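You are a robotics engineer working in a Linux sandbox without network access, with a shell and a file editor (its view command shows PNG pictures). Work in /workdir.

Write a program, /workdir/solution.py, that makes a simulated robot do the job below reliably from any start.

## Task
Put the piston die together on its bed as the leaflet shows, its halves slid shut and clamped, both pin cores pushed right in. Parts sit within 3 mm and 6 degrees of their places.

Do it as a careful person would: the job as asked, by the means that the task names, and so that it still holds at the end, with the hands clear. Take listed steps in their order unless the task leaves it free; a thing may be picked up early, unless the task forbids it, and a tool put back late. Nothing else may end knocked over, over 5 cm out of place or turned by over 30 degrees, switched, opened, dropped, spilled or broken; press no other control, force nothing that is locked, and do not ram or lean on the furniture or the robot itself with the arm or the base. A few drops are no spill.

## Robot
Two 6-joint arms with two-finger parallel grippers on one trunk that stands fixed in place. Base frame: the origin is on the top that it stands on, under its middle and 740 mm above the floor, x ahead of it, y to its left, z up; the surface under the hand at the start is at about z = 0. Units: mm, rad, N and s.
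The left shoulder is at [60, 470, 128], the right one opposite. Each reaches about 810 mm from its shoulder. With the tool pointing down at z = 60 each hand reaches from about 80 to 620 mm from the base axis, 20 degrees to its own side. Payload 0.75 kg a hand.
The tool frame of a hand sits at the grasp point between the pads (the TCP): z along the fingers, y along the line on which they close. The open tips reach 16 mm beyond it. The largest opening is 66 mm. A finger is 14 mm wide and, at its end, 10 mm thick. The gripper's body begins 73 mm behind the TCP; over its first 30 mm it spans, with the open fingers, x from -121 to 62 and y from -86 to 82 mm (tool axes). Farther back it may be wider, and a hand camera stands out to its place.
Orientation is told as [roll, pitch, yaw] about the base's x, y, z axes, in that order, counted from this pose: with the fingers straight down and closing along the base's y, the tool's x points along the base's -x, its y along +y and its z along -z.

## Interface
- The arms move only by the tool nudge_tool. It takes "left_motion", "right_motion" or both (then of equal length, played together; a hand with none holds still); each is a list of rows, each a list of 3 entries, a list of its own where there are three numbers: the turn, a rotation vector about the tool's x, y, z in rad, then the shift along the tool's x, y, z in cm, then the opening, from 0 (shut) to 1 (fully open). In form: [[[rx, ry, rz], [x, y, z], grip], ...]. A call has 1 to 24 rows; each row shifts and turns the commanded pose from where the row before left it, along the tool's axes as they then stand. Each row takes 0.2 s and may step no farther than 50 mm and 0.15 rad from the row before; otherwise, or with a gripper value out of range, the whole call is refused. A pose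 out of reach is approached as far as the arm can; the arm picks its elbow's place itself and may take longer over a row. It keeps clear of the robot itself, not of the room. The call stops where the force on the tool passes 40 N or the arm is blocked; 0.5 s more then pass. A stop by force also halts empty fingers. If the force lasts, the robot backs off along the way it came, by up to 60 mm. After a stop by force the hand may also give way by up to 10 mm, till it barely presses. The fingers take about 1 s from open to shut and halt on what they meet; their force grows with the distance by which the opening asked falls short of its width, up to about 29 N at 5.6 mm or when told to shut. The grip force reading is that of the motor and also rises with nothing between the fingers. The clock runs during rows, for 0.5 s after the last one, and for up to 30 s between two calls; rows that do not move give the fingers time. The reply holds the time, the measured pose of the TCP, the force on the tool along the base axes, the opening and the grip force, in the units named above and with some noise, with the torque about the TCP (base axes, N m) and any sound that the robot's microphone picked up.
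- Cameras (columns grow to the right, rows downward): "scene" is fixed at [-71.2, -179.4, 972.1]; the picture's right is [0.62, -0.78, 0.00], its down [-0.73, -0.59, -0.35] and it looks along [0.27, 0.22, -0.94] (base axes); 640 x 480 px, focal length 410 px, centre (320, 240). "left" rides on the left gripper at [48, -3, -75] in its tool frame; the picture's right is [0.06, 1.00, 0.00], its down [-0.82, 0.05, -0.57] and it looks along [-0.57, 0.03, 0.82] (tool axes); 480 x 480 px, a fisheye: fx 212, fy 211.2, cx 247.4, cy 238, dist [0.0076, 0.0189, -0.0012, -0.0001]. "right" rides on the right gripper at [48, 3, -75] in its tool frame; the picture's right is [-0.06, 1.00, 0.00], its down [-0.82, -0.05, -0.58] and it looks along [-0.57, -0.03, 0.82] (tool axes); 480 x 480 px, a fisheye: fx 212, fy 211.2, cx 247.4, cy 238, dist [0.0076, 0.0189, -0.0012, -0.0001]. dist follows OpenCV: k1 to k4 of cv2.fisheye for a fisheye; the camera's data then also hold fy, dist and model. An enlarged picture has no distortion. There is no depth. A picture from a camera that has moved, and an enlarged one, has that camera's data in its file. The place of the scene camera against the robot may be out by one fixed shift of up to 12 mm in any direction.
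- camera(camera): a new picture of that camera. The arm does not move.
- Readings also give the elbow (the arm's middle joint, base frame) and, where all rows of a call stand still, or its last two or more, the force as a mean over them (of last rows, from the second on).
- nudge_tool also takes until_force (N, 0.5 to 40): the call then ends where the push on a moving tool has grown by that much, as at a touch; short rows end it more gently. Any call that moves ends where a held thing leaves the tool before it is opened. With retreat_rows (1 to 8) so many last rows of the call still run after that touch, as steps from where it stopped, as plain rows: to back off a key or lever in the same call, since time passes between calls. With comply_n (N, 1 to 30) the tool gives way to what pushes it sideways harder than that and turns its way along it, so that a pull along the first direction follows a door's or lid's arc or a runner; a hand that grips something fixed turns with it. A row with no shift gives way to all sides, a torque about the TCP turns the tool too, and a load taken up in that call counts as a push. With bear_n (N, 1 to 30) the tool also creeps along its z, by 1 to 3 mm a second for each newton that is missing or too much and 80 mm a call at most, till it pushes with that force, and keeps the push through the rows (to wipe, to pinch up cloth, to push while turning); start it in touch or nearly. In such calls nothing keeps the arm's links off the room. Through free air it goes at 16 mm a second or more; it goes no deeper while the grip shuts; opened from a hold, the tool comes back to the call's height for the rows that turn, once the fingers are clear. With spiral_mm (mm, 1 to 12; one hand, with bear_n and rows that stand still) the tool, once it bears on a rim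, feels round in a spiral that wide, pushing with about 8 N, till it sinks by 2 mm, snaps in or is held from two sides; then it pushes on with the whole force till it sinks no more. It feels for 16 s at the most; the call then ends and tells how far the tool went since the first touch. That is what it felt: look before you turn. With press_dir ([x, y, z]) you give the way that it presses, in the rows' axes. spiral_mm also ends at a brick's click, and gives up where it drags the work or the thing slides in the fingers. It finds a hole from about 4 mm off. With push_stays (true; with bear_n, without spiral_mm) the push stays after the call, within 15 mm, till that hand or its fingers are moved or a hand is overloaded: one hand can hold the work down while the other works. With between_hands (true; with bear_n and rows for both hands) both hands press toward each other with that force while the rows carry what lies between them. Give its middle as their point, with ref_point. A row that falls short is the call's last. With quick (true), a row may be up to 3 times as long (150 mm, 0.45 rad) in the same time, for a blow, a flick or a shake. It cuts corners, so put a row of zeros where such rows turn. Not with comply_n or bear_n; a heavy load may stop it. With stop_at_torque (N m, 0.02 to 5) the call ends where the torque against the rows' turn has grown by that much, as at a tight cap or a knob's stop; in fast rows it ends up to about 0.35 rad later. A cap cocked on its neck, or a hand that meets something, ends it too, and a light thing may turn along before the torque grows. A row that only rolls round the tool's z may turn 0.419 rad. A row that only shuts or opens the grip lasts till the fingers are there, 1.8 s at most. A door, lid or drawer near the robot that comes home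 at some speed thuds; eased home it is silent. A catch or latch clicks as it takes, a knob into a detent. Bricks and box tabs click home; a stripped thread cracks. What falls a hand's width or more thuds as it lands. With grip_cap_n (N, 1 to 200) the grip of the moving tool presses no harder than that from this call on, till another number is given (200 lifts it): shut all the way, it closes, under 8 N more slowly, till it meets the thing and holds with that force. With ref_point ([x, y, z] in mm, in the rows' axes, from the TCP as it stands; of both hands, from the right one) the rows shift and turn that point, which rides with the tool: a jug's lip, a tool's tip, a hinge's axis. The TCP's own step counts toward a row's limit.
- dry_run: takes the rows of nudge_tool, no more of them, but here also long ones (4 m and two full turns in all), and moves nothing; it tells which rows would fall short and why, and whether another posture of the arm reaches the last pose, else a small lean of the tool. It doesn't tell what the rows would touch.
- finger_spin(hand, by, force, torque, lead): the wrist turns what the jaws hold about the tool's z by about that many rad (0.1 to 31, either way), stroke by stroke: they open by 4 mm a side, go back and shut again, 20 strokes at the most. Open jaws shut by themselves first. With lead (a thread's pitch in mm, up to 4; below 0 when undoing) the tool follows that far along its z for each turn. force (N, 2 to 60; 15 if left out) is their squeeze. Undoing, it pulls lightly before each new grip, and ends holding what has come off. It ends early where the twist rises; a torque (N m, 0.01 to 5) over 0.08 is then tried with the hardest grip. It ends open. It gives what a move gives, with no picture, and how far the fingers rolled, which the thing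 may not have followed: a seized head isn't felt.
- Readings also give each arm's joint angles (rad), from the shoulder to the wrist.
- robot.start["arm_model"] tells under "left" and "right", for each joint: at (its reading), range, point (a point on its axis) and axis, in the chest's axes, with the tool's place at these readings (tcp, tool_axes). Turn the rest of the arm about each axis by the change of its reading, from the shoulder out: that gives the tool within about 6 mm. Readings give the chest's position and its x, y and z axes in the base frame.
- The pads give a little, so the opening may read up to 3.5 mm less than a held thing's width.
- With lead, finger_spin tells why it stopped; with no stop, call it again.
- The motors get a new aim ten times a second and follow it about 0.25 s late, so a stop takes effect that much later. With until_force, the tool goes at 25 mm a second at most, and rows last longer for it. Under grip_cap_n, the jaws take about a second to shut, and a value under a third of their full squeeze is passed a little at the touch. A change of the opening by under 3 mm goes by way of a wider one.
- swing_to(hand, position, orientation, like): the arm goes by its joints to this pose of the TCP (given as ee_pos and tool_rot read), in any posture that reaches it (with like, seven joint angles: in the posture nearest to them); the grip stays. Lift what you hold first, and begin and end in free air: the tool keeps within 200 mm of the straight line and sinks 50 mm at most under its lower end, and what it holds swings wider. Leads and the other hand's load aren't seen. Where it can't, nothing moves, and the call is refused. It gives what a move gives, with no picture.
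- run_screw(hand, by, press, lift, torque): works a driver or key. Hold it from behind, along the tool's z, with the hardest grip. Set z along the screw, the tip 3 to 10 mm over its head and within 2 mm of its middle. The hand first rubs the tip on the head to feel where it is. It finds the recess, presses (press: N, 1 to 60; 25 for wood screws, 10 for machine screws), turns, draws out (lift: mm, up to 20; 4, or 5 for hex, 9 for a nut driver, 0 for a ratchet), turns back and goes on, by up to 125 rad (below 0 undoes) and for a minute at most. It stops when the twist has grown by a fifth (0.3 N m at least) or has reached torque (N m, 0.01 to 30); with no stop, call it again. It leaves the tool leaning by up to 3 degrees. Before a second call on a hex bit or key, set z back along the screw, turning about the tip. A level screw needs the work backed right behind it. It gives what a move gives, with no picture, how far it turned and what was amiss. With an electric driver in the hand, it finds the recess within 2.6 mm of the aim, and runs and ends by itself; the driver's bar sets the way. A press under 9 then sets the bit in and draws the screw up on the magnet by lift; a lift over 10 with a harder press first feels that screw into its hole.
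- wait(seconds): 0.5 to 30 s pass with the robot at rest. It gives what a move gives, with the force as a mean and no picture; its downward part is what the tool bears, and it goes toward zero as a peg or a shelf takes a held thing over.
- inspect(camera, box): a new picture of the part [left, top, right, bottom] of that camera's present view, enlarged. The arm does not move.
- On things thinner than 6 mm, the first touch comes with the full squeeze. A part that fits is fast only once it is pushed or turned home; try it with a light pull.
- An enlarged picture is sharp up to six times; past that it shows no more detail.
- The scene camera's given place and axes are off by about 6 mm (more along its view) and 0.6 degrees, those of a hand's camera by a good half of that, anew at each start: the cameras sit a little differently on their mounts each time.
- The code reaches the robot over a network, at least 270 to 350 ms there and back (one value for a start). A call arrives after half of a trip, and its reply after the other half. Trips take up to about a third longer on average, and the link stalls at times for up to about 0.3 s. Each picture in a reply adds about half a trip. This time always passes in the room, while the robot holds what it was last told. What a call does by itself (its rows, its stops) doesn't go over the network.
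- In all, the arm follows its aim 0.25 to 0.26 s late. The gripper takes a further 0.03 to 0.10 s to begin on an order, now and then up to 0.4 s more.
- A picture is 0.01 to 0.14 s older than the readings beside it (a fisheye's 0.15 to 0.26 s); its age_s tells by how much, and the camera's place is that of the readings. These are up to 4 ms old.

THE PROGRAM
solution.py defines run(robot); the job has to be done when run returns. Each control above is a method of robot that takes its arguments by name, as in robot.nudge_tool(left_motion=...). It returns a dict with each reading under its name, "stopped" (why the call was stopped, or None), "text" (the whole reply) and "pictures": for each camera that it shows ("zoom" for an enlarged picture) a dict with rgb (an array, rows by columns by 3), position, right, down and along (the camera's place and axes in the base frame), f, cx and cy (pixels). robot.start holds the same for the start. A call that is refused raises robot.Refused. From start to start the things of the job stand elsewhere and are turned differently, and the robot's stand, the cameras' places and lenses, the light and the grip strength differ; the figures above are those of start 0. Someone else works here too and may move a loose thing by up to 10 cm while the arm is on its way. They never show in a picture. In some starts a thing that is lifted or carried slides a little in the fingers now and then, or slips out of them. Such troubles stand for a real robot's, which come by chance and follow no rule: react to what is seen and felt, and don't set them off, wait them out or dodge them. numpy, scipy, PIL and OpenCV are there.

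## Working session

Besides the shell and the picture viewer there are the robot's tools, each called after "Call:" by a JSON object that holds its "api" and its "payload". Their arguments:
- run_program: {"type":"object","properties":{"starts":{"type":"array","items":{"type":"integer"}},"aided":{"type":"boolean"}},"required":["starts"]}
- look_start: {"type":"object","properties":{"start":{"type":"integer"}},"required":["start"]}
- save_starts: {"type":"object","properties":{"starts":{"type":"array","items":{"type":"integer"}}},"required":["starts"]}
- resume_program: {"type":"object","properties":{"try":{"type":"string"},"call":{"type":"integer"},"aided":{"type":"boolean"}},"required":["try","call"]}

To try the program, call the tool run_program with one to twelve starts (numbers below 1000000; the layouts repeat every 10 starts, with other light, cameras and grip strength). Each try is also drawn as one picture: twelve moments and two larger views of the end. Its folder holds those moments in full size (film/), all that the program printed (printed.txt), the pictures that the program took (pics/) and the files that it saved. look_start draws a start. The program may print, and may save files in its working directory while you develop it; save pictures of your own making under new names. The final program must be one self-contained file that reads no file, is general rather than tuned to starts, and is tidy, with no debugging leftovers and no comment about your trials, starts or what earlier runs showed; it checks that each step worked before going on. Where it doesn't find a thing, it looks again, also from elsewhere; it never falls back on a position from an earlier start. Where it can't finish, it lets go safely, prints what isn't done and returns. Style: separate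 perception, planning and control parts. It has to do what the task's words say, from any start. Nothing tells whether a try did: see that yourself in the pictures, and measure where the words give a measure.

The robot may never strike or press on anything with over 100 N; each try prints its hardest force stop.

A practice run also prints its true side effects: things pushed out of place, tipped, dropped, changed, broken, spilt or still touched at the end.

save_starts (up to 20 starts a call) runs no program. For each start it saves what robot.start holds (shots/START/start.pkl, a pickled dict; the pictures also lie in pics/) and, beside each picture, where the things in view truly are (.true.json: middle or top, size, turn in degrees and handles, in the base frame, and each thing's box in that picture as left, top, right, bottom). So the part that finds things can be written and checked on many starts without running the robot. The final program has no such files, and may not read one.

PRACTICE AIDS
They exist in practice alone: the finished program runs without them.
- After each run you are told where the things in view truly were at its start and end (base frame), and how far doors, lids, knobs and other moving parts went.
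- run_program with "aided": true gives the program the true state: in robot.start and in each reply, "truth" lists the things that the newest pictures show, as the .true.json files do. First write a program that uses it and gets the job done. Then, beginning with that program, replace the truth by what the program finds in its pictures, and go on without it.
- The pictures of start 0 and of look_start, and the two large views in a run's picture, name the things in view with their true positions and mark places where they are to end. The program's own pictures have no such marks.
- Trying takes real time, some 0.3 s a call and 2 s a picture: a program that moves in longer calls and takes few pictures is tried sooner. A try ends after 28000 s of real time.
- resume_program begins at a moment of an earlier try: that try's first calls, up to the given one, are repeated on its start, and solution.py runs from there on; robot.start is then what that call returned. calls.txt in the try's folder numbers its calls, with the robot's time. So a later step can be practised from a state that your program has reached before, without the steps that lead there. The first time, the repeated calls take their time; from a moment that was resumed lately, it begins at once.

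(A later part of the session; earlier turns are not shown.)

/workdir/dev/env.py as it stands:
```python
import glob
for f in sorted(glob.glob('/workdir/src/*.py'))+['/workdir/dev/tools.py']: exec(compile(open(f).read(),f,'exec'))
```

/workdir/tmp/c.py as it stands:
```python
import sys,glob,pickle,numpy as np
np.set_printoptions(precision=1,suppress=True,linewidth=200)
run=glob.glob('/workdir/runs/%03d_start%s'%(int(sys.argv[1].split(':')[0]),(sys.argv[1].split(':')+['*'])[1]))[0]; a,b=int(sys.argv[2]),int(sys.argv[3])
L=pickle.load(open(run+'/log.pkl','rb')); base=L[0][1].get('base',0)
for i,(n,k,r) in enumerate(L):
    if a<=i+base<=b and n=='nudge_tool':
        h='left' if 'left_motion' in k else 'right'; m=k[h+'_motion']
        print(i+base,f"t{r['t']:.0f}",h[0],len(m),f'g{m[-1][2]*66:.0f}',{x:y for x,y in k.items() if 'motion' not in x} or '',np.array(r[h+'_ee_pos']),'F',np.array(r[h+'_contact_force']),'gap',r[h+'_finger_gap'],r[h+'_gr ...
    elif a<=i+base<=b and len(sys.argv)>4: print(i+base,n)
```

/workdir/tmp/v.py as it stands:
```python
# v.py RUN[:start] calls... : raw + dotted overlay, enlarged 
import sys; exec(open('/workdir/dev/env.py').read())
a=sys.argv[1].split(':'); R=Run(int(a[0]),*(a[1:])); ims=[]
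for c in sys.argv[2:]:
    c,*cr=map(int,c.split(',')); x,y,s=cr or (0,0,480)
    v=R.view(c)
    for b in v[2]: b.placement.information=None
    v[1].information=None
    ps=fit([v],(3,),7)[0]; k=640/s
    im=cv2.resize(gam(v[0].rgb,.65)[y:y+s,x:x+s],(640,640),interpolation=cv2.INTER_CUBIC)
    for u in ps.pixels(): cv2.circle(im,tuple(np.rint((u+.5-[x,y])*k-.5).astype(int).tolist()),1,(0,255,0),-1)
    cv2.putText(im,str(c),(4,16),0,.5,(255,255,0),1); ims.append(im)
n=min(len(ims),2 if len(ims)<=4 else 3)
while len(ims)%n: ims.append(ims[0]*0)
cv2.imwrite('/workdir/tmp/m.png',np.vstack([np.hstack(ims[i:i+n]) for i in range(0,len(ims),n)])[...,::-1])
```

Call:
{"api": "run_program", "payload": {"starts": [41,44,47,48]}}

```text
start 41: the program ran to its end; ended at 928 s after 418 calls; force stops 0; side effects: none; picture: runs/030_start41/film.png
truly, at the start (base frame, mm): side core middle [275.0, 371.0, 28.0], turned 90.0 degrees; side core middle [275.0, 269.0, 28.0], turned -90.0 degrees; wedge core middle [275.0, 320.0, 28.0], turned -90.0 degrees; left die half middle [304.0, 185.0, 24.0], turned -96.0 degrees; die clamp middle [52.0, 81.0, 17.0], turned -101.0 degrees; pin core middle [170.0, 286.0, 15.0], turned 0.0 degrees; dowel middle [206.0, -385.0, 19.0], turned -90.0 degrees; right die half middle [333.0, -164.0, 24.0], turned -102.0 degrees; die clamp middle [-8.0, 141.0, 17.0], turned -90.0 degrees; pin core middle [170.0, -286.0, 15.0], turned 180.0 degrees; dowel middle [254.0, -385.0, 19.0], turned -90.0 degrees; ring insert middle [103.0, 224.0, 5.0], turned -122.0 degrees; crown die middle [355.0, -307.0, 12.0], turned -54.0 degrees; feeder sleeve middle [26.0, -114.0, 18.0], turned -111.0 degrees; foam filter middle [130.0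, -162.0, 9.0], turned -69.0 degrees; pouring cup middle [14.0, -309.0, 20.0], turned -88.0 degrees
truly, at the end (base frame, mm): side core middle [210.0, 12.0, 35.0], turned 90.0 degrees; side core middle [210.0, -12.0, 35.0], turned -90.0 degrees; wedge core middle [210.0, 0.0, 35.0], turned 90.0 degrees; left die half middle [197.0, 22.0, 46.0], turned -90.0 degrees; die clamp middle [260.0, 1.0, 67.0], turned 91.0 degrees; pin core middle [210.0, 41.0, 42.0], turned 175.0 degrees; dowel middle [239.0, -25.0, 75.0], turned 75.0 degrees; right die half middle [197.0, -22.0, 46.0], turned -89.0 degrees; die clamp middle [134.0, -1.0, 67.0], turned 90.0 degrees; pin core middle [210.0, -40.0, 42.0], turned 7.0 degrees; dowel middle [239.0, 27.0, 75.0], turned 0.0 degrees; ring insert middle [210.0, 1.0, 65.0], turned -45.0 degrees; crown die middle [215.0, 0.0, 82.0], turned -89.0 degrees; feeder sleeve middle [211.0, 0.0, 98.0], turned 162.0 degrees; foam filter middle [160.0, 0.0, 69.0], turned 68.0 degrees; pouring cup middle [160.0, 1.0, 90.0], turned -86.0 degrees
d 9.66 [0.54 1.33 0.  ]
  [316] held True  [ 0.2  -0.09  0.04] [0.48 1.44 0.03] 8.3
  [318] line 11.84 [2.3  1.78 0.  ] 1.53
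  [320] line 7.37 [1.9  0.84 0.  ] 1.73
  [322] line -0.48 [-0.12 -0.84 -0.  ] 0.48
  [324] line 3.16 [0.36 1.58 0.  ] 0.04
  [326] line 0.88 [-0.38 -0.45  0.  ] 0.83
  [327] feed 7.90 [0.13 0.19 0.  ] [0.3 0.1 1.5]
  [328] feed 0.44 [0.13 0.44 0.  ] [1.8 5.  1.4]
  [329] feed 0.46 [0.18 0.52 0.  ] [3.  3.4 2.6]
    judge [0.9  0.46]
  [331] done [ 0.18 -0.19  0.08] 0.33
== 12 foam filter at call 331 t=721 wall=643 cpu=115
  [332] grasp right 7.88 [ 0.86  0.51 -0.  ] [-0.98  0.2   0.  ]
  [337] at grasp [-0.88 -0.61  0.78]
  [339] look failed
  [339] held True  [ 0.52  0.04 -0.15] [-0.64 -1.3  -0.27] 23.0
  [346] line 5.64 [0.91 1.41 0.  ] 0.35
  [348] line 2.18 [ 0.52 -0.65  0.  ] 0.57
  [350] line 1.68 [ 0.46 -0.62  0.  ] 0.59
  [351] feed 5.31 [-0.75  0.45  0.  ] [0.2 0.6 2. ]
  [352] feed 0.97 [-0.71  1.1   0.  ] [-1.  -2.  14.4]
    judge [0.94 0.58]
  [354] done [0.68 0.21 1.49] 1.27
== 13 crown die at call 354 t=771 wall=689 cpu=123
  [355] grasp right 2.92 [-0.78 -0.63 -0.  ] [-1.   -0.06  0.  ]
  [360] at grasp [-0.95  0.24  0.42]
  [362] look failed
  [368] line 4.36 [-0.2  -0.04  0.  ] 0.97
  [369] feed 15.83 [ 1.05 -0.08  0.  ] [ 0.4 -0.4 -1.4]
  [370] feed 7.88 [-0.38 -0.17  0.  ] [ 0.7  0.8 -3.1]
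  [371] feed 0.48 [ 0.48 -0.09  0.  ] [1.7 1.8 4.3]
  [372] feed 0.36 [0.44 0.06 0.  ] [ 0.5 -1.7  5.7]
    judge [0.72 0.78]
  [374] done [ 0.72 -0.08  0.18] 0.57
== 14 pouring cup at call 374 t=814 wall=732 cpu=130
  [375] grasp right 2.91 [ 0.01 -1.    0.  ] [ 0.06 -1.    0.  ]
  [380] at grasp [0.52 0.02 0.93]
  [382] look failed
  [388] line 6.16 [ 0.93 -0.87  0.  ] 0.08
  [390] line 3.81 [-0.42 -0.49  0.  ] 0.30
  [391] feed 4.13 [-0.18  0.35  0.  ] [-0.3  0.2  2.8]
  [392] feed 0.85 [0.04 1.12 0.  ] [ 0.5  0.  13.7]
    judge [0.89 0.87]
  [394] done [0.1  1.08 1.01] 0.10
== 15 feeder sleeve at call 394 t=858 wall=777 cpu=139
  [395] grasp right 4.21 [-0.5   0.87  0.  ] [ 0.84  0.54 -0.02]
  [401] at grasp [-0.05 -0.2   0.91]
  [403] look failed
  [410] line 7.08 [-0.04  0.67 -0.01] 0.25
  [411] feed 11.52 [ 0.39 -0.62  0.  ] [0.1 0.4 2.3]
  [412] feed 1.51 [-0.33 -0.16  0.  ] [-0.2 -0.7  0.7]
  [413] feed -0.69 [-0.29 -0.08  0.  ] [0.  2.3 9. ]
    judge [0.95 0.58]
  [415] done [-0.04 -0.15 -0.43] 0.41
end 927.4 833.7612109184265 {'swing_to': 0.9, 'nudge_tool': 428.8, 'camera': 49.6, 'dry_run': 18.2, 'inspect': 136.2}

start 44: the program ran to its end; ended at 1229 s after 574 calls; force stops 0; side effects: none; picture: runs/030_start44/film.png
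truly, at the start (base frame, mm): side core middle [275.0, 421.0, 28.0], turned 90.0 degrees; side core middle [275.0, 319.0, 28.0], turned -90.0 degrees; wedge core middle [275.0, 370.0, 28.0], turned -90.0 degrees; left die half middle [184.0, 198.0, 24.0], turned -86.0 degrees; die clamp middle [132.0, 258.0, 17.0], turned -57.0 degrees; pin core middle [170.0, 336.0, 15.0], turned 0.0 degrees; dowel middle [206.0, -335.0, 19.0], turned -90.0 degrees; right die half middle [240.0, -150.0, 24.0], turned -82.0 degrees; die clamp middle [71.0, 179.0, 17.0], turned -84.0 degrees; pin core middle [170.0, -236.0, 15.0], turned 180.0 degrees; dowel middle [254.0, -335.0, 19.0], turned -90.0 degrees; ring insert middle [45.0, 342.0, 5.0], turned -74.0 degrees; crown die middle [346.0, -245.0, 12.0], turned -113.0 degrees; feeder sleeve middle [78.0, -85.0, 18.0], turned -119.0 degrees; foam filter middle [64.0, -156.0, 9.0], turned -86.0 degrees; pouring cup middle [17.0, -271.0, 20.0], turned -117.0 degrees
truly, at the end (base frame, mm): side core middle [210.0, 62.0, 35.0], turned 90.0 degrees; side core middle [210.0, 38.0, 35.0], turned -90.0 degrees; wedge core middle [210.0, 50.0, 35.0], turned 90.0 degrees; left die half middle [197.0, 72.0, 46.0], turned -91.0 degrees; die clamp middle [135.0, 51.0, 67.0], turned 89.0 degrees; pin core middle [210.0, 91.0, 42.0], turned 174.0 degrees; dowel middle [239.0, 24.0, 75.0], turned 72.0 degrees; right die half middle [197.0, 28.0, 46.0], turned -90.0 degrees; die clamp middle [262.0, 49.0, 67.0], turned -92.0 degrees; pin core middle [210.0, 9.0, 42.0], turned 5.0 degrees; dowel middle [239.0, 76.0, 75.0], turned -135.0 degrees; ring insert middle [210.0, 50.0, 65.0], turned 174.0 degrees; crown die middle [214.0, 51.0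, 82.0], turned -91.0 degrees; feeder sleeve middle [210.0, 52.0, 98.0], turned -147.0 degrees; foam filter middle [160.0, 51.0, 69.0], turned 68.0 degrees; pouring cup middle [161.0, 51.0, 90.0], turned -47.0 degrees
0
  [480] held True  [ 0.08 -0.06 -0.28] [0.09 1.53 0.04] 23.0
  [482] line 5.41 [0.76 0.22 0.  ] 1.52
  [483] feed 6.26 [-2.13 -0.08  0.  ] [0.7 0.3 2.6]
  [484] feed 1.27 [-2.14 -0.19  0.  ] [-2.2 -5.7  7.6]
  [485] feed 1.25 [-2.18 -0.3   0.  ] [-1.  -5.2  8.9]
  [486] feed 1.24 [-2.21 -0.26  0.  ] [-2.4 -7.6 10.6]
  [487] held True  [-0.18  0.01 -0.77] [-0.35 -2.67 -0.16] 23.2
  [487] fed 2.30 [-1.1  0.2  0. ]
    judge [0.95 0.57]
  [489] done [0.91 0.05 1.77] 1.70
== 13 crown die at call 489 t=1038 wall=1070 cpu=195
  [490] grasp right 5.25 [ 0.1  1.  -0. ] [-0.28  0.96  0.  ]
  [495] at grasp [0.67 0.28 0.29]
  [497] look failed
  [503] line 9.09 [ 0.96 -0.23  0.  ] 0.48
  [505] line 6.28 [1.05 0.05 0.  ] 0.64
  [507] line 4.35 [1.06 0.3  0.  ] 0.69
  [509] line 0.47 [ 0.9  -0.98  0.  ] 0.59
  [511] line 0.41 [ 0.64 -0.01  0.  ] 0.71
  [512] feed 15.50 [0.44 0.17 0.  ] [ 0.8  1.  -2.7]
  [513] feed 6.80 [0.05 0.03 0.  ] [ 1.5  4.1 -2. ]
  [514] feed 0.69 [-0.19  0.75  0.  ] [2.6 5.5 4.4]
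    judge [0.75 0.79]
  [516] done [0.39 0.11 0.65] 0.62
== 14 pouring cup at call 516 t=1094 wall=1131 cpu=209
  [517] grasp right 3.76 [ 0.81  0.59 -0.  ] [-0.29  0.96  0.  ]
  [525] at grasp [-0.45 -0.26 -0.12]
  [527] look failed
  [534] line 2.99 [-1.19 -0.51  0.  ] 0.24
  [536] line 5.16 [-0.77  1.78  0.  ] 0.91
  [538] line 1.55 [-0.9  -0.38  0.  ] 0.54
  [540] line 1.98 [ 0.05 -0.38  0.  ] 0.55
  [541] feed 3.06 [ 0.11 -0.46  0.  ] [2.3 7.3 0.5]
  [542] feed 0.69 [0.02 1.08 0.  ] [1.  7.2 4.3]
    judge [0.88 0.77]
  [544] done [ 0.38 -0.06  0.72] 0.23
== 15 feeder sleeve at call 544 t=1165 wall=1193 cpu=219
  [545] grasp right 7.03 [-0.68  0.73  0.01] [-0.3   0.96  0.02]
  [550] at grasp [-0.64 -0.19  0.34]
  [552] look failed
  [552] held True  [-0.18 -0.06  0.18] [ 0.16 -0.68 -1.08] 24.8
  [558] line 2.92 [0.64 0.07 0.  ] 0.59
  [559] feed 12.55 [ 0.53  0.84 -0.01] [-2.3 -5.7  0.7]
  [560] feed 12.48 [ 0.48  1.24 -0.01] [0.6 0.8 6.2]
  [561] feed 12.16 [ 0.25  1.22 -0.01] [ 0.2 -1.6  6.7]
  [562] feed 12.18 [ 0.02  1.26 -0.01] [ -3.3 -11.1   6.5]
  [563] fed 11.96 [0.34 0.09 0.  ]
  [567] line 1.99 [-0.14 -0.26  0.  ] 0.26
  [568] feed 10.20 [-0.07 -0.27  0.  ] [2.9 8.7 1.8]
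  [569] feed 1.61 [-0.04 -0.18  0.  ] [1.5 6.6 1.3]
  [570] feed -0.23 [-0.04 -0.06  0.  ] [2.  6.6 3.5]
    judge [0.97 0.58]
  [572] done [-0.32  0.11  0.07] 0.61
end 1229.3 1274.1993834972382 {'swing_to': 0.9, 'nudge_tool': 682.5, 'camera': 58.9, 'dry_run': 26.6, 'inspect': 221.3}

start 47: the program ran to its end; ended at 448 s after 192 calls; force stops 0; side effects: none; picture: runs/030_start47/film.png
truly, at the start (base frame, mm): side core middle [275.0, 321.0, 28.0], turned 90.0 degrees; side core middle [275.0, 219.0, 28.0], turned -90.0 degrees; wedge core middle [275.0, 270.0, 28.0], turned -90.0 degrees; left die half middle [324.0, 135.0, 24.0], turned -102.0 degrees; die clamp middle [34.0, 119.0, 17.0], turned -114.0 degrees; pin core middle [170.0, 236.0, 15.0], turned 0.0 degrees; dowel middle [206.0, -435.0, 19.0], turned -90.0 degrees; right die half middle [338.0, -133.0, 24.0], turned -129.0 degrees; die clamp middle [142.0, 152.0, 17.0], turned -88.0 degrees; pin core middle [170.0, -336.0, 15.0], turned 180.0 degrees; dowel middle [254.0, -435.0, 19.0], turned -90.0 degrees; ring insert middle [44.0, 246.0, 5.0], turned -100.0 degrees; crown die middle [358.0, -320.0, 12.0], turned -61.0 degrees; feeder sleeve middle [-13.0, -93.0, 18.0], turned -66.0 degrees; foam filter middle [140.0, -176.0, 9.0], turned -122.0 degrees; pouring cup middle [12.0, -313.0, 20.0], turned -96.0 degrees
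truly, at the end (base frame, mm): side core middle [210.0, -38.0, 35.0], turned 90.0 degrees; side core middle [210.0, -62.0, 35.0], turned -90.0 degrees; wedge core middle [275.0, 270.0, 28.0], turned -90.0 degrees; left die half middle [324.0, 135.0, 24.0], turned -102.0 degrees; die clamp middle [34.0, 119.0, 17.0], turned -114.0 degrees; pin core middle [170.0, 236.0, 15.0], turned 0.0 degrees; dowel middle [206.0, -435.0, 19.0], turned -90.0 degrees; right die half middle [338.0, -133.0, 24.0], turned -129.0 degrees; die clamp middle [142.0, 152.0, 17.0], turned -88.0 degrees; pin core middle [170.0, -336.0, 15.0], turned 180.0 degrees; dowel middle [254.0, -435.0, 19.0], turned -90.0 degrees; ring insert middle [44.0, 246.0, 5.0], turned -100.0 degrees; crown die middle [358.0, -320.0, 12.0], turned -61.0 degrees; feeder sleeve middle [-13.0, -93.0, 18.0], turned -66.0 degrees; foam filter middle [140.0, -176.0, 9.0], turned -122.0 degrees; pouring cup middle [12.0, -313.0, 20.0], turned -96.0 degrees
survey: [] [204.92 -46.74  -0.  ] 1.2524455861472352
== 0 right side core at call 16 t=48 wall=84 cpu=36
  [17] grasp left 4.58 [1.   0.01 0.  ] [ 1.    0.02 -0.  ]
  [23] at grasp [-0.35 -1.06 -0.88]
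  [25] held True  [-0.1   0.25  0.28] [-1.25 -0.16 -0.15] 10.5
  [31] line 3.48 [-0.55 -0.32  0.  ] 0.08
  [32] feed 9.14 [-0.28  0.03  0.  ] [ 2.1 -9.2 -0.3]
  [33] feed 0.10 [-0.27 -0.54 -0.  ] [ 2.8 -7.   5.5]
  [34] feed 0.17 [-0.14 -0.83 -0.  ] [ 1.6 -5.8  5.1]
    judge [0.89 0.97]
  [36] done [-0.12 -0.04  0.5 ] 0.41
== 1 left side core at call 36 t=113 wall=120 cpu=40
  [37] grasp left 7.02 [ 1.    0.02 -0.  ] [ 1.    0.02 -0.  ]
  [42] at grasp [-0.07 -0.06  0.17]
  [50] line 6.85 [ 0.68 -1.33 -0.  ] 0.31
  [52] line 4.93 [-0.61 -1.52 -0.  ] 0.33
  [54] line 3.71 [-0.42 -0.75 -0.  ] 0.32
  [55] feed 11.49 [0.33 0.26 0.  ] [ 1.2 -2.4  0.3]
  [56] feed -0.49 [-0.34  0.49  0.  ] [ 0.4 -0.9  1.2]
  [57] feed -0.81 [-0.41 -0.17  0.  ] [ 0.3 -1.8 11. ]
    judge [0.95 0.86]
  [59] done [ 0.14 -0.12 -0.31] 0.28
== 2 wedge core at call 59 t=154 wall=153 cpu=43
  [60] grasp left 5.57 [ 0.03 -1.   -0.  ] [-0.02  1.    0.  ]
  [67] at grasp [ 0.5  -0.73  1.74]
  [68] at grasp [-0.59  0.58  2.47]
  [69] at grasp [-0.58  1.02  3.31]
wedge core: something keeps the fingers from the wedge core
  [92] grasp left 5.77 [-0.02  1.   -0.  ] [-0.02  1.    0.  ]
wedge core: the wedge core isn't where it was
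  [116] grasp left 15.83 [-0.02  1.   -0.  ] [-0.02  1.    0.  ]
wedge core: the wedge core isn't where it was
  [140] grasp left 15.76 [ 0.02 -1.    0.  ] [-0.02  1.    0.  ]
wedge core: the wedge core isn't where it was
  [164] grasp left 14.49 [ 0.01 -0.85 -0.53] [-0.02  0.85 -0.53]
wedge core: the wedge core isn't where it was
  [189] grasp left 14.55 [-0.01  0.85 -0.53] [-0.02  0.85 -0.53]
wedge core: the wedge core isn't where it was
end 447.1 386.36294865608215 {'swing_to': 1.0, 'nudge_tool': 115.9, 'camera': 65.6, 'dry_run': 35.1, 'inspect': 16.7}

start 48: the program ran to its end; ended at 1375 s after 634 calls; force stops 0; side effects: none; picture: runs/030_start48/film.png
truly, at the start (base frame, mm): side core middle [275.0, 321.0, 28.0], turned 90.0 degrees; side core middle [275.0, 219.0, 28.0], turned -90.0 degrees; wedge core middle [275.0, 270.0, 28.0], turned -90.0 degrees; left die half middle [294.0, 112.0, 24.0], turned -114.0 degrees; die clamp middle [153.0, 97.0, 17.0], turned -103.0 degrees; pin core middle [170.0, 236.0, 15.0], turned 0.0 degrees; dowel middle [206.0, -435.0, 19.0], turned -90.0 degrees; right die half middle [307.0, -226.0, 24.0], turned -85.0 degrees; die clamp middle [66.0, 196.0, 17.0], turned -78.0 degrees; pin core middle [170.0, -336.0, 15.0], turned 180.0 degrees; dowel middle [254.0, -435.0, 19.0], turned -90.0 degrees; ring insert middle [54.0, 287.0, 5.0], turned -64.0 degrees; crown die middle [268.0, -312.0, 12.0], turned -89.0 degrees; feeder sleeve middle [116.0, -161.0, 18.0], turned -113.0 degrees; foam filter middle [-1.0, -204.0, 9.0], turned -109.0 degrees; pouring cup middle [159.0, -253.0, 20.0], turned -99.0 degrees
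truly, at the end (base frame, mm): side core middle [210.0, -38.0, 35.0], turned 90.0 degrees; side core middle [210.0, -62.0, 35.0], turned -90.0 degrees; wedge core middle [210.0, -50.0, 35.0], turned 90.0 degrees; left die half middle [197.0, -26.0, 46.0], turned -91.0 degrees; die clamp middle [261.0, -50.0, 67.0], turned 89.0 degrees; pin core middle [210.0, -8.0, 42.0], turned 173.0 degrees; dowel middle [238.0, -75.0, 75.0], turned 106.0 degrees; right die half middle [196.0, -71.0, 46.0], turned -91.0 degrees; die clamp middle [134.0, -48.0, 67.0], turned 89.0 degrees; pin core middle [209.0, -90.0, 42.0], turned 4.0 degrees; dowel middle [240.0, -23.0, 75.0], turned -2.0 degrees; ring insert middle [209.0, -49.0, 65.0], turned 85.0 degrees; crown die middle [214.0, -48.0, 82.0], turned -92.0 degrees; feeder sleeve middle [211.0, -48.0, 98.0], turned -131.0 degrees; foam filter middle [160.0, -47.0, 69.0], turned 81.0 degrees; pouring cup middle [160.0, -47.0, 90.0], turned -70.0 degrees
ld True  [ 0.39 -0.18 -0.06] [0.04 1.15 0.03] 23.4
  [529] fed 9.35 [-1.31 -0.5   0.  ]
foam filter: the foam filter doesn't go in
  [534] look failed
  [535] look failed
  [535] held True  [-0.51  0.11  0.51] [ 0.06 -1.21  0.05] 23.3
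  [537] look failed
  [537] line 6.48 [-0.85  0.12  0.  ] 0.19
  [539] look failed
  [539] line 4.56 [0.5  0.15 0.  ] 0.07
  [540] feed 0.35 [-1.71  1.31  0.  ] [-1.3 -3.   8.5]
  [541] feed -3.07 [-2.18  2.56  0.  ] [-1.8 -0.6  8.7]
  [543] grasp right 32.29 [-1.    0.02  0.01] [ 1. -0.  0.]
  [550] at grasp [ 1.04  1.54 -0.72]
  [551] at grasp [0.03 0.12 0.83]
  [553] look failed
  [553] held True  [ 0.8  -0.1   0.05] [-0.85 -1.23  0.12] 23.2
  [560] line 6.78 [-0.12 -0.97  0.  ] 0.37
  [562] line 4.70 [-0.08 -0.49  0.  ] 0.28
  [563] feed 6.39 [ 0.1  -1.09  0.  ] [2.1 2.2 2.1]
  [564] feed 1.27 [ 0.46 -0.5   0.  ] [-1.5 -3.3 11. ]
  [565] feed 1.09 [ 0.59 -0.15  0.  ] [-1.1 -3.  12.2]
    judge [0.91 0.87]
  [567] done [-0.62  0.19  1.11] 0.18
== 13 crown die at call 567 t=1225 wall=1202 cpu=233
  [568] grasp right 5.64 [ 0.3  -0.95 -0.  ] [ 0.27 -0.96  0.  ]
  [573] at grasp [-0.05 -0.12 -0.99]
  [575] look failed
  [581] line 6.43 [-0.19  0.49  0.  ] 0.49
  [582] feed 15.27 [-0.42  0.52  0.  ] [-0.2 -0.2 -0.7]
  [583] feed 6.42 [-0.48  0.83  0.  ] [ 0.8  0.2 -1.4]
  [584] feed 0.76 [0.56 1.22 0.  ] [-0.5 -0.9  9.2]
    judge [0.83 0.8 ]
  [586] done [0.44 1.12 0.97] 0.71
== 14 pouring cup at call 586 t=1266 wall=1244 cpu=240
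  [587] grasp right 2.91 [-0.29  0.96  0.  ] [-0.71  0.7   0.  ]
  [593] at grasp [-0.52 -0.59 -0.01]
  [601] line 6.82 [ 0.53 -0.2   0.  ] 0.26
  [602] feed 3.07 [0.45 0.44 0.  ] [0.3 0.5 0.9]
  [603] feed 0.96 [0.12 0.83 0.  ] [-1.2 -2.3 13.4]
    judge [0.84 0.84]
  [605] done [0.28 0.72 0.9 ] 0.48
== 15 feeder sleeve at call 605 t=1307 wall=1289 cpu=247
  [606] grasp right 3.67 [0.68 0.73 0.  ] [ 0.86  0.5  -0.  ]
  [612] at grasp [-0.29  0.76 -1.71]
  [613] at grasp [-0.19  0.65 -1.37]
  [620] line 8.22 [-0.62  0.73 -0.  ] 0.23
  [622] line 4.61 [-0.92 -0.34  0.  ] 0.14
  [624] line 2.28 [ 0.33  0.91 -0.01] 0.38
  [626] line 1.62 [-0.65 -0.37  0.01] 0.14
  [627] feed 11.49 [-0.44  0.32 -0.  ] [-1.1 -1.4  7.4]
  [628] feed 3.15 [ 0.02 -0.04  0.  ] [ 0.  -0.2  2.3]
  [629] feed -0.51 [-0.04 -0.3   0.  ] [-0.6  0.  12.6]
    judge [0.97 0.73]
  [631] done [ 0.13 -0.14 -0.38] 0.45
end 1374.4 1350.4886150360107 {'swing_to': 1.0, 'nudge_tool': 710.9, 'camera': 61.7, 'dry_run': 26.0, 'inspect': 234.0}
```

```bash
cd /workdir; cat > tmp/p.sh <<'E'
#!/bin/bash
# p.sh run_dir first_seat last_seat
awk -v a=$2 -v b=$3 '/^== /{n=$2} n>=a&&n<=b' /workdir/runs/$1/printed.txt | cut -c1-120
E
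chmod +x tmp/p.sh; for s in 41 44 48; do echo "#### $s"; grep -E "^==|^[a-z].*: |!!|done|slid" runs/030_start$s/printed.txt | cut -c1-100 | awk '/^==/{printf "\n%s %s@%s ",$2,$3,$(NF-3); next} {printf "|%s", $0}' | sed 's/  */ /g'; echo; done
```

```text
#### 41
|survey: [] [201.54 1.84 -0. ] 2.633769068812025
0 right@16 | [42] done [ 0.25 -0.12 0.68] 0.37
1 left@42 | [62] done [ 0.11 -0.09 1.04] 0.50
2 wedge@62 | [88] done [0.16 0.01 0.47] 0.54
3 left@88 | [114] slid -0.50 [-2.2 8. -4.5]| [116] done [ 0.36 -0.54 0.43] 0.58
4 right@116 | [142] slid -0.38 [ -2.7 -10. -5.2]| [144] done [0.17 0.13 0.36] 0.10
5 far@144 | [166] done [ 0.11 -1.66 -0.25] 1.57
6 near@166 | [187] done [-0.93 0.25 -1.33] 1.88
7 left@187 | [210] done [-0.55 0.04 0.99] 1.14
8 right@210 | [251] done [-0.29 -0.12 0.8 ] 2.58
9 ring@251 | [275] done [0.92 0.09 0.58] 0.69
10 left@275 | [296] done [ 0.46 -0.24 0.43] 0.17
11 right@296 | [331] done [ 0.18 -0.19 0.08] 0.33
12 foam@331 | [354] done [0.68 0.21 1.49] 1.27
13 crown@354 | [374] done [ 0.72 -0.08 0.18] 0.57
14 pouring@374 | [394] done [0.1 1.08 1.01] 0.10
15 feeder@394 | [415] done [-0.04 -0.15 -0.43] 0.41|end 927.4 833.7612109184265 {'swing_to': 0.9, 'nudge_tool': 428.8, 'camera': 49.6, 'dry_run': 18.2, 
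#### 44
|survey: [] [216.21 41.14 -0. ] 2.010689030794998
0 right@16 | [36] done [0.2 0.22 1.12] 0.34
1 left@36 | [56] done [-0.35 -0.02 1.33] 0.28
2 wedge@56 | [89] done [-0.16 -0.36 0.58] 0.45
3 left@89 | [106] slid -0.22 [-2.7 9.6 -2.6]| [108] done [ 0.89 -0.22 -0.13] 0.58
4 right@108 | [128] slid -0.51 [ -3.9 -12.6 -4.3]| [130] done [ 0.78 0.62 -0.05] 0.30
5 far@130 | [151] done [ 0.88 -0.5 -0.16] 0.20
6 near@151 | [170] done [-1.17 0.41 -1.23] 1.82
7 left@170 | [200] done [-1.24 -0.09 0.84] 2.74
8 right@200 | [225] done [-0.73 0.33 0.43] 1.60
9 ring@225 |ring insert: the ring insert doesn't go in| [346] !! None None left hand out of reach, approached as far as the arm can: row 4 (row 4: the arm| [377] done [ 0.48 0.07 -0.32] 1.29
10 left@377 | [443] done [-0.48 0.49 0.28] 0.27
11 right@443 | [467] done [-0.22 0.22 0.53] 0.47
12 foam@467 | [489] done [0.91 0.05 1.77] 1.70
13 crown@489 | [516] done [0.39 0.11 0.65] 0.62
14 pouring@516 | [544] done [ 0.38 -0.06 0.72] 0.23
15 feeder@544 | [572] done [-0.32 0.11 0.07] 0.61|end 1229.3 1274.1993834972382 {'swing_to': 0.9, 'nudge_tool': 682.5, 'camera': 58.9, 'dry_run': 26.6
#### 48
|survey: [] [211.86 -43.02 -0. ] 1.9057240703060636
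0 right@16 | [39] done [-0.22 0.15 0.66] 0.32
1 left@39 | [58] done [ 0.05 0. -0.33] 0.37
2 wedge@58 | [86] done [ 0. -0.04 0.69] 0.57
3 left@86 |left half: the left half doesn't go in|left half: the left half isn't where it was| [219] slid -0.31 [-2.5 10.1 -5.6]| [221] done [ 0.46 -0.51 0.38] 0.14
4 right@221 | [239] slid 0.04 [-2.6 -8.3 -4.3]| [241] done [ 0.84 0.04 -0.48] 0.34
5 far@241 | [263] done [ 1.13 -0.33 -0.11] 1.74
6 near@263 | [284] done [-1.47 0.15 -1.5 ] 1.60
7 left@284 | [327] done [-2.29 0.13 1.28] 0.35
8 right@327 | [352] done [ 0.96 -0.16 0.32] 0.45
9 ring@352 | [386] done [-0.14 0.52 1.42] 0.83
10 left@386 | [409] done [ 0.09 -0.2 0.29] 0.24
11 right@409 | [429] done [-0.18 0.35 0.51] 0.19
12 foam@429 |foam filter: the foam filter doesn't go in| [567] done [-0.62 0.19 1.11] 0.18
13 crown@567 | [586] done [0.44 1.12 0.97] 0.71
14 pouring@586 | [605] done [0.28 0.72 0.9 ] 0.48
15 feeder@605 | [631] done [ 0.13 -0.14 -0.38] 0.45|end 1374.4 1350.4886150360107 {'swing_to': 1.0, 'nudge_tool': 710.9, 'camera': 61.7, 'dry_run': 26.0
```

```bash
cd /workdir; export OMP_NUM_THREADS=1; python tmp/c.py 30:47 60 72; python tmp/v.py 30:47 64 66 94 118
```

```text
61 t162 l 24 g52  [233.7  81.4 102.5] F [ 1.9 -4.3 -0.7] gap 52.6 0.0   
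62 t168 l 24 g52  [260.7 203.3 102. ] F [ 2.2 -4.6  0.2] gap 52.6 0.1   
63 t173 l 20 g52  [276.4 276.6 100. ] F [ 2.6 -2.   1.7] gap 52.6 0.1   
65 t176 l 7 g52  [274.2 277.6  75.2] F [0.7 0.2 1. ] gap 52.6 0.1   
67 t180 l 10 g52  [275.6 276.5  48.6] F [0.8 0.3 2.1] gap 52.6 0.1   
68 t181 l 4 g52  [274.4 277.5  48. ] F [ 0.2 -0.5  0.5] gap 52.6 0.0   
69 t183 l 5 g52  [274.  277.5  47.2] F [-1.8  1.   1.1] gap 52.6 0.0   
71 t189 l 24 g66  [273.7 275.9 170.9] F [ 0.6  0.2 -2.4] gap 65.6 0.0   
72 t190 l 1 g66  [273.8 275.8 171.2] F [ 1.1 -0.3 -2.5] gap 65.6 0.1   
```

View /workdir/tmp/m.png

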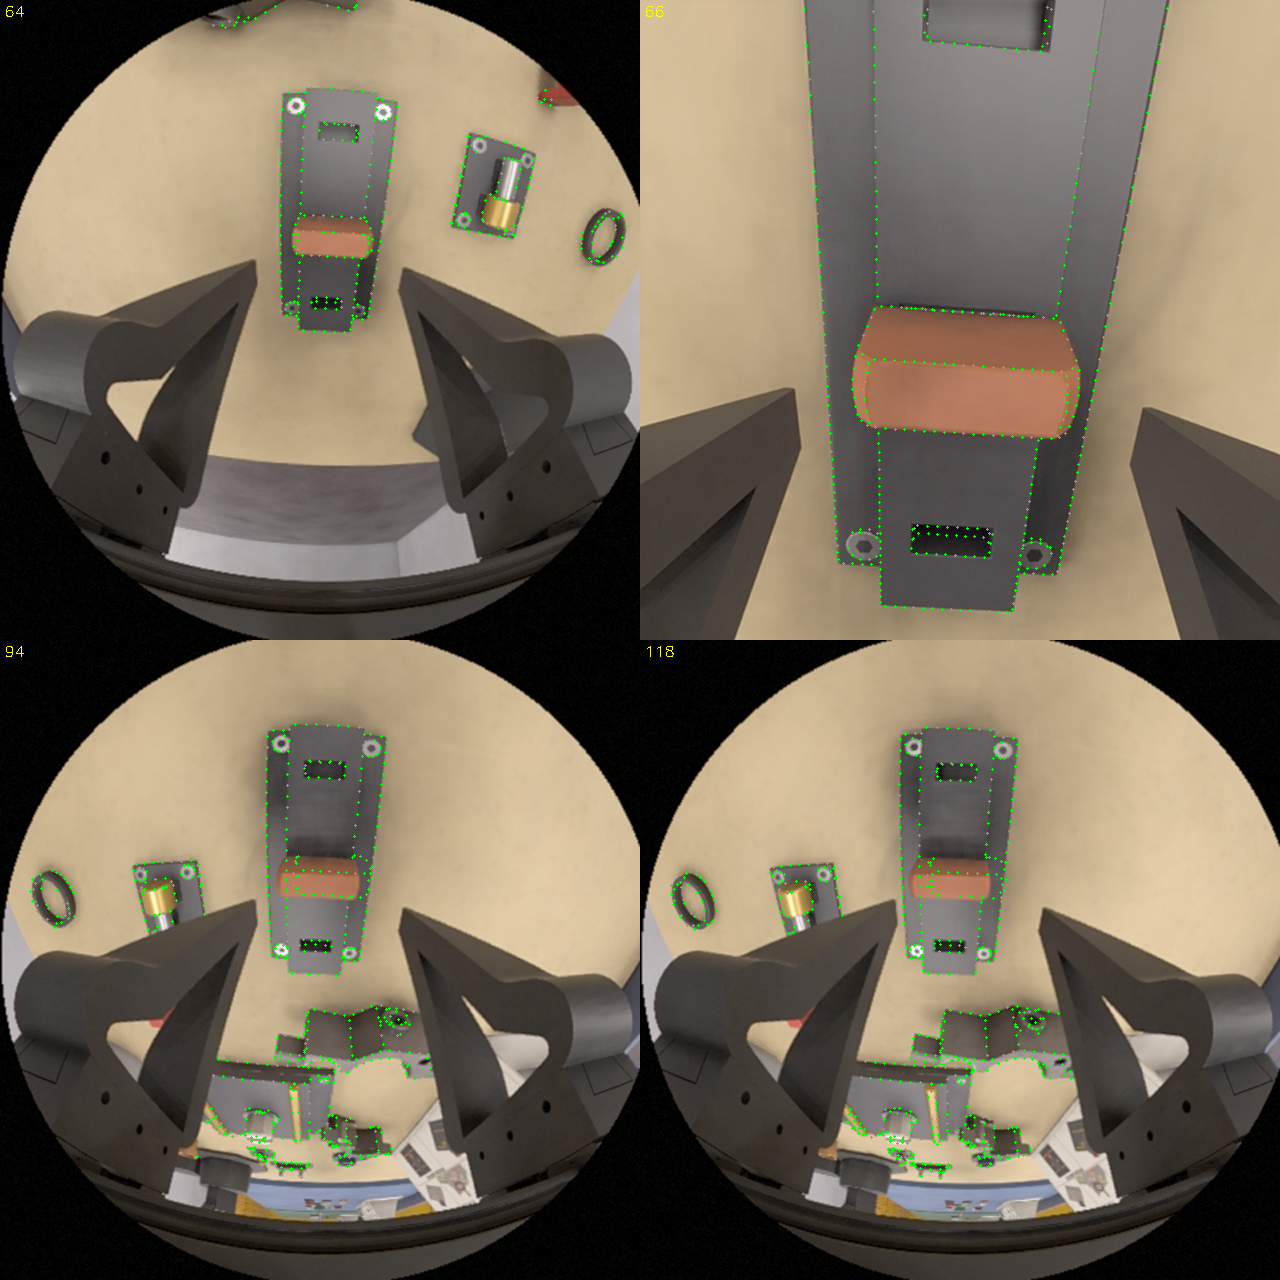

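```bash
cd /workdir; tmp/p.sh 030_start44 9 10 | grep -v judge
```

```text
== 9 ring insert at call 225 t=502 wall=465 cpu=88
  [227] grasp left 11.12 [0.01 1.   0.  ] [0.48 0.87 0.  ]
  [233] at grasp [-1.23 -1.12 -0.66]
  [234] at grasp [-0.95 -1.09 -0.52]
  [236] look failed
  [236] held True  [-0.2   0.23  0.11] [ 0.76  0.71 -0.76] 50.4
  [240] held True slip [-1.82 -0.06  0.82] [ -6.   -12.6   -0.78] 50.7
  [242] line 8.21 [ 0.69 -1.11  0.  ] 0.54
  [244] held True  [-0.07  0.03  0.23] [-0.5  -1.17  0.03] 50.7
  [244] line 6.76 [ 0.51 -1.51  0.  ] 1.49
  [246] held True  [ 0.19 -0.02 -0.4 ] [ 0.34  1.64 -0.08] 50.7
  [246] line 2.82 [ 0.94  0.9  -0.  ] 1.72
  [248] line 2.58 [-0.2  -1.39  0.  ] 1.42
  [250] held True  [0.45 0.16 0.15] [ 1.33 -3.42  0.29] 50.7
  [250] line 0.15 [-0.02 -0.38  0.  ] 3.49
  [252] held True  [-0.52 -0.12  0.19] [-1.13  1.8  -0.61] 50.7
  [252] line 1.64 [-0.91  0.34  0.  ] 1.90
  [253] feed 8.84 [0.17 0.42 0.  ] [ 1.6 -5.1  1. ]
  [254] feed 8.63 [0.16 0.44 0.  ] [ 1.6 -4.7  3.8]
  [255] feed 8.92 [0.13 0.12 0.  ] [-4.7 10.1  7.8]
  [256] feed 8.80 [-0.13 -0.55  0.  ] [-4.8 10.3 10.3]
  [257] held True  [ 0.35 -0.08 -0.99] [-0.06  3.38  0.48] 50.7
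  [257] fed 9.99 [0.2  0.02 0.  ]
  [259] held True  [-0.4   0.02  0.83] [ 0.44 -2.74  0.17] 50.7
  [261] line 6.77 [1.05 0.53 0.  ] 0.66
  [263] line 5.45 [ 1.05 -0.79  0.  ] 0.96
  [265] line 4.32 [ 0.8  -0.64  0.  ] 1.66
  [267] held True  [-0.25  0.06  0.44] [ 0.2  -1.05  0.05] 50.7
  [267] line 1.31 [0.17 0.4  0.  ] 0.76
  [268] feed 9.20 [0.07 0.7  0.  ] [ 1.6 -5.6  0. ]
  [269] feed 8.45 [0.01 0.   0.  ] [ 2.6 -5.9  2.5]
  [270] feed 8.74 [-0.02 -0.12  0.  ] [-3.2  7.2  6.4]
  [271] feed 8.82 [-0.08 -0.05  0.  ] [-3.4  9.4  9.1]
  [272] fed 9.12 [-0.13 -0.27  0.  ]
  [276] held True  [-0.17  0.03  0.35] [-0.49 -1.62 -0.2 ] 50.7
  [276] line 8.91 [ 0.33 -0.23  0.  ] 1.25
  [277] feed 9.42 [-0.26 -0.66  0.  ] [-2.7  7.2  1.5]
  [278] feed 9.30 [-0.3  -0.78  0.  ] [-1.7  6.5  4.6]
  [279] feed 9.18 [-0.3 -0.8  0. ] [-2.   4.1 10.3]
  [280] held True  [ 0.3  -0.04 -0.7 ] [0.38 2.94 0.1 ] 50.7
  [280] fed 10.20 [ 0.26 -0.3   0.  ]
  [282] held True  [-0.26  0.03  0.54] [-0.31 -2.21 -0.11] 50.7
  [284] held True  [ 0.14  0.01 -0.41] [-0.3   1.17  0.07] 50.7
  [284] line 7.00 [0.07 1.32 0.  ] 1.44
  [286] line 4.74 [ 1.2 -1.8  0. ] 0.92
  [288] line 4.36 [ 0.64  0.18 -0.  ] 0.81
  [289] feed 10.24 [-1.15  0.14 -0.  ] [-4.   9.8  6.2]
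  [290] feed 10.23 [-1.22  0.29 -0.  ] [-3.4  7.3  4.5]
  [291] feed 9.31 [-1.19  0.2  -0.  ] [ 1.2 -4.3  1.9]
  [292] feed 8.86 [-1.18 -0.07 -0.  ] [-0.2 -1.   9.8]
  [293] fed 9.23 [-1.29 -0.17  0.  ]
  [295] held True  [-0.16 -0.03  0.38] [-0.17 -1.41  0.24] 50.7
  [297] held True  [ 0.04  0.05 -0.24] [ 0.78  1.35 -0.01] 50.7
  [297] line 7.76 [ 0.75 -0.54  0.  ] 1.49
  [299] held True  [ 0.16 -0.08 -0.28] [-0.03  1.92  0.  ] 50.7
  [299] line 4.82 [0.34 0.94 0.  ] 1.96
  [301] held True  [-0.34  0.11  0.67] [-0.03 -3.29 -0.13] 50.7
  [301] line 3.13 [-0.38 -0.14  0.  ] 3.07
  [303] held True  [ 0.2  -0.05 -0.48] [-0.31  2.1   0.19] 50.7
  [303] line 1.92 [-0.39 -0.31  0.  ] 2.02
  [305] line 1.58 [-0.57 -0.49  0.  ] 0.56
  [306] feed 10.13 [ 0.02 -1.33  0.  ] [-3.1  5.5  5.5]
  [307] feed 9.99 [ 0.07 -1.36  0.  ] [-2.5  4.6  2.2]
  [308] feed 9.97 [ 0.06 -1.32  0.  ] [-2.8  3.9  7.1]
  [309] feed 9.93 [ 0.04 -1.37  0.  ] [-3.6  7.6 11.4]
  [310] fed 10.23 [ 0.19 -1.25  0.  ]
  [312] held True  [-0.22  0.02  0.55] [ 0.36 -2.08  0.11] 50.7
  [314] held True  [ 0.21 -0.1  -0.6 ] [-0.48  2.59 -0.22] 50.7
  [314] line 7.45 [0.75 0.13 0.  ] 2.64
  [316] line 4.56 [ 1.42 -0.93  0.  ] 1.21
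  [318] line 4.92 [ 0.91 -0.6   0.  ] 1.60
  [320] held True  [-0.09  0.07  0.32] [ 0.19 -1.38 -0.12] 50.7
  [320] line 1.65 [-0.02  0.43  0.  ] 0.96
  [321] feed 9.09 [ 0.07 -0.47  0.  ] [ 1.1 -6.9  0.7]
  [322] feed 8.77 [ 0.1  -0.49  0.  ] [ 1.6 -5.6  2.8]
  [323] feed 9.11 [ 0.09 -0.61  0.  ] [-3.7  9.5  8.7]
  [324] feed 9.10 [ 0.03 -1.08  0.  ] [-4.6 10.4 11.4]
  [325] held True  [ 0.2  -0.04 -0.59] [-0.46  2.38 -0.01] 50.7
  [325] fed 10.00 [ 0.04 -0.74  0.  ]
  [327] held True  [-0.26  0.    0.59] [ 0.14 -1.88  0.13] 50.7
  [329] line 7.59 [0.67 0.98 0.  ] 0.81
  [331] line 4.27 [-0.71  0.6  -0.  ] 0.44
  [333] line 3.51 [ 0.37 -0.03  0.  ] 1.09
  [334] feed 8.77 [-0.74  0.38  0.  ] [ 1.  -6.2  2.4]
  [335] feed 9.31 [-0.66  0.4   0.  ] [-3.   6.4  4.3]
  [336] feed 9.23 [-0.49  0.37  0.  ] [-5.1 10.5  6.7]
  [337] feed 9.13 [-0.51  0.39  0.  ] [-3.5  8.6 11.7]
  [338] fed 9.65 [-0.46  0.41  0.  ]
  [340] held True  [-0.27  0.07  0.46] [ 0.73 -1.39  0.09] 50.7
ring insert: the ring insert doesn't go in
  [343] look failed
  [343] held False  [-0.  0.  0.] [0. 0. 0.] 50.7
  [345] look failed
  [345] held True slip [ 2.3  -0.05 -3.99] [ 4.27 25.42 -0.46] 50.4
  [345] line 11.90 [-1.16  5.58  0.  ] 26.14
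  [346] !! None None left hand out of reach, approached as far as the arm can: row 4 (row 4: the arm would meet the robo
  [353] grasp left 39.05 [-0.45  0.88  0.17] [0.98 0.03 0.17]
  [358] at grasp [-0.82  0.44 -0.41]
  [360] look failed
  [360] held True  [-0.22  0.1   0.52] [-0.13 -1.34  0.04] 50.9
  [366] line 7.50 [-0.42 -0.39  0.  ] 0.60
  [367] feed 7.76 [-0.54 -0.64  0.  ] [ 0.2 -2.2  5.7]
  [368] feed 7.74 [-0.55 -0.66  0.  ] [-1.6  1.8 15.6]
  [369] fed 7.46 [-0.63 -1.01  0.  ]
  [373] pressed [ 0.53  0.51 -2.96] [-1.6  3.  15.4]
  [374] pressed [ 0.6   0.86 -3.03] [-3.9  4.6 19.7]
  [377] done [ 0.48  0.07 -0.32] 1.29
== 10 left dowel at call 377 t=796 wall=816 cpu=152
  [380] grasp right 7.49 [-0.03  0.99  0.16] [0.67 0.72 0.17]
  [385] at grasp [ 1.27 -1.33 -0.15]
  [386] at grasp [-0.17 -0.7   0.49]
  [396] line 4.06 [-0.47 -0.82 -0.  ] 0.36
  [398] line 3.92 [-0.41 -0.59  0.  ] 0.40
  [399] feed 10.01 [0.99 2.36 0.  ] [0.4 0.5 1.5]
  [400] feed 9.75 [0.98 2.19 0.  ] [-0.2  1.3  4.4]
  [401] feed 9.61 [0.89 2.12 0.  ] [-0.5 -2.7  6. ]
  [402] feed 9.38 [1.47 2.96 0.  ] [1.  1.1 9.5]
  [403] held True  [-0.02  0.07 -0.33] [-0.48 -1.04 -0.09] 9.0
  [403] fed 9.69 [1.4  2.43 0.  ]
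  [405] held True  [-0.19 -0.04 -0.01] [ 0.34 -1.29  0.06] 9.0
  [407] line 8.48 [0.34 1.99 0.  ] 0.42
  [409] line 5.50 [0.02 0.61 0.  ] 0.11
  [410] feed 9.49 [0.44 1.06 0.  ] [2.  6.8 0.7]
  [411] feed 9.00 [0.36 0.87 0.  ] [2.6 7.6 1.9]
  [412] feed 8.80 [0.07 0.82 0.  ] [1.9 4.8 1.6]
  [413] feed 8.54 [-0.05  0.8   0.  ] [1.6 3.9 6.5]
  [414] fed 8.46 [0.15 1.01 0.  ]
  [418] line 3.01 [-1.28 -2.8   0.  ] 1.64
  [420] line 6.25 [0.95 0.77 0.  ] 0.84
  [422] line 5.26 [0.22 0.75 0.  ] 0.97
  [423] feed 9.12 [0.5  1.38 0.  ] [2.8 7.3 1.8]
  [424] feed 9.08 [0.52 1.44 0.  ] [2.9 7.4 0.9]
  [425] feed 9.06 [0.46 1.34 0.  ] [2.8 5.6 3. ]
  [426] feed 8.81 [0.44 1.18 0.  ] [1.6 3.1 5.2]
  [427] fed 8.68 [0.03 1.06 0.  ]
  [431] line 7.09 [-0.95 -1.04  0.  ] 1.22
  [433] line 6.19 [0.17 1.6  0.  ] 0.65
  [435] line 3.72 [-0.22  1.42  0.  ] 0.14
  [437] line 2.30 [0.02 0.57 0.  ] 0.47
  [438] feed 8.36 [-0.49  1.2   0.  ] [-0.3 -0.7  4. ]
  [439] feed 8.07 [-0.34  0.89  0.  ] [0.  2.8 7.4]
  [440] feed 3.71 [-0.62 -0.22  0.  ] [-0.9 -3.8 -2.1]
  [441] feed 0.04 [-0.5   0.26  0.  ] [-2.6 -7.9  2.5]
  [443] done [-0.48  0.49  0.28] 0.27
```

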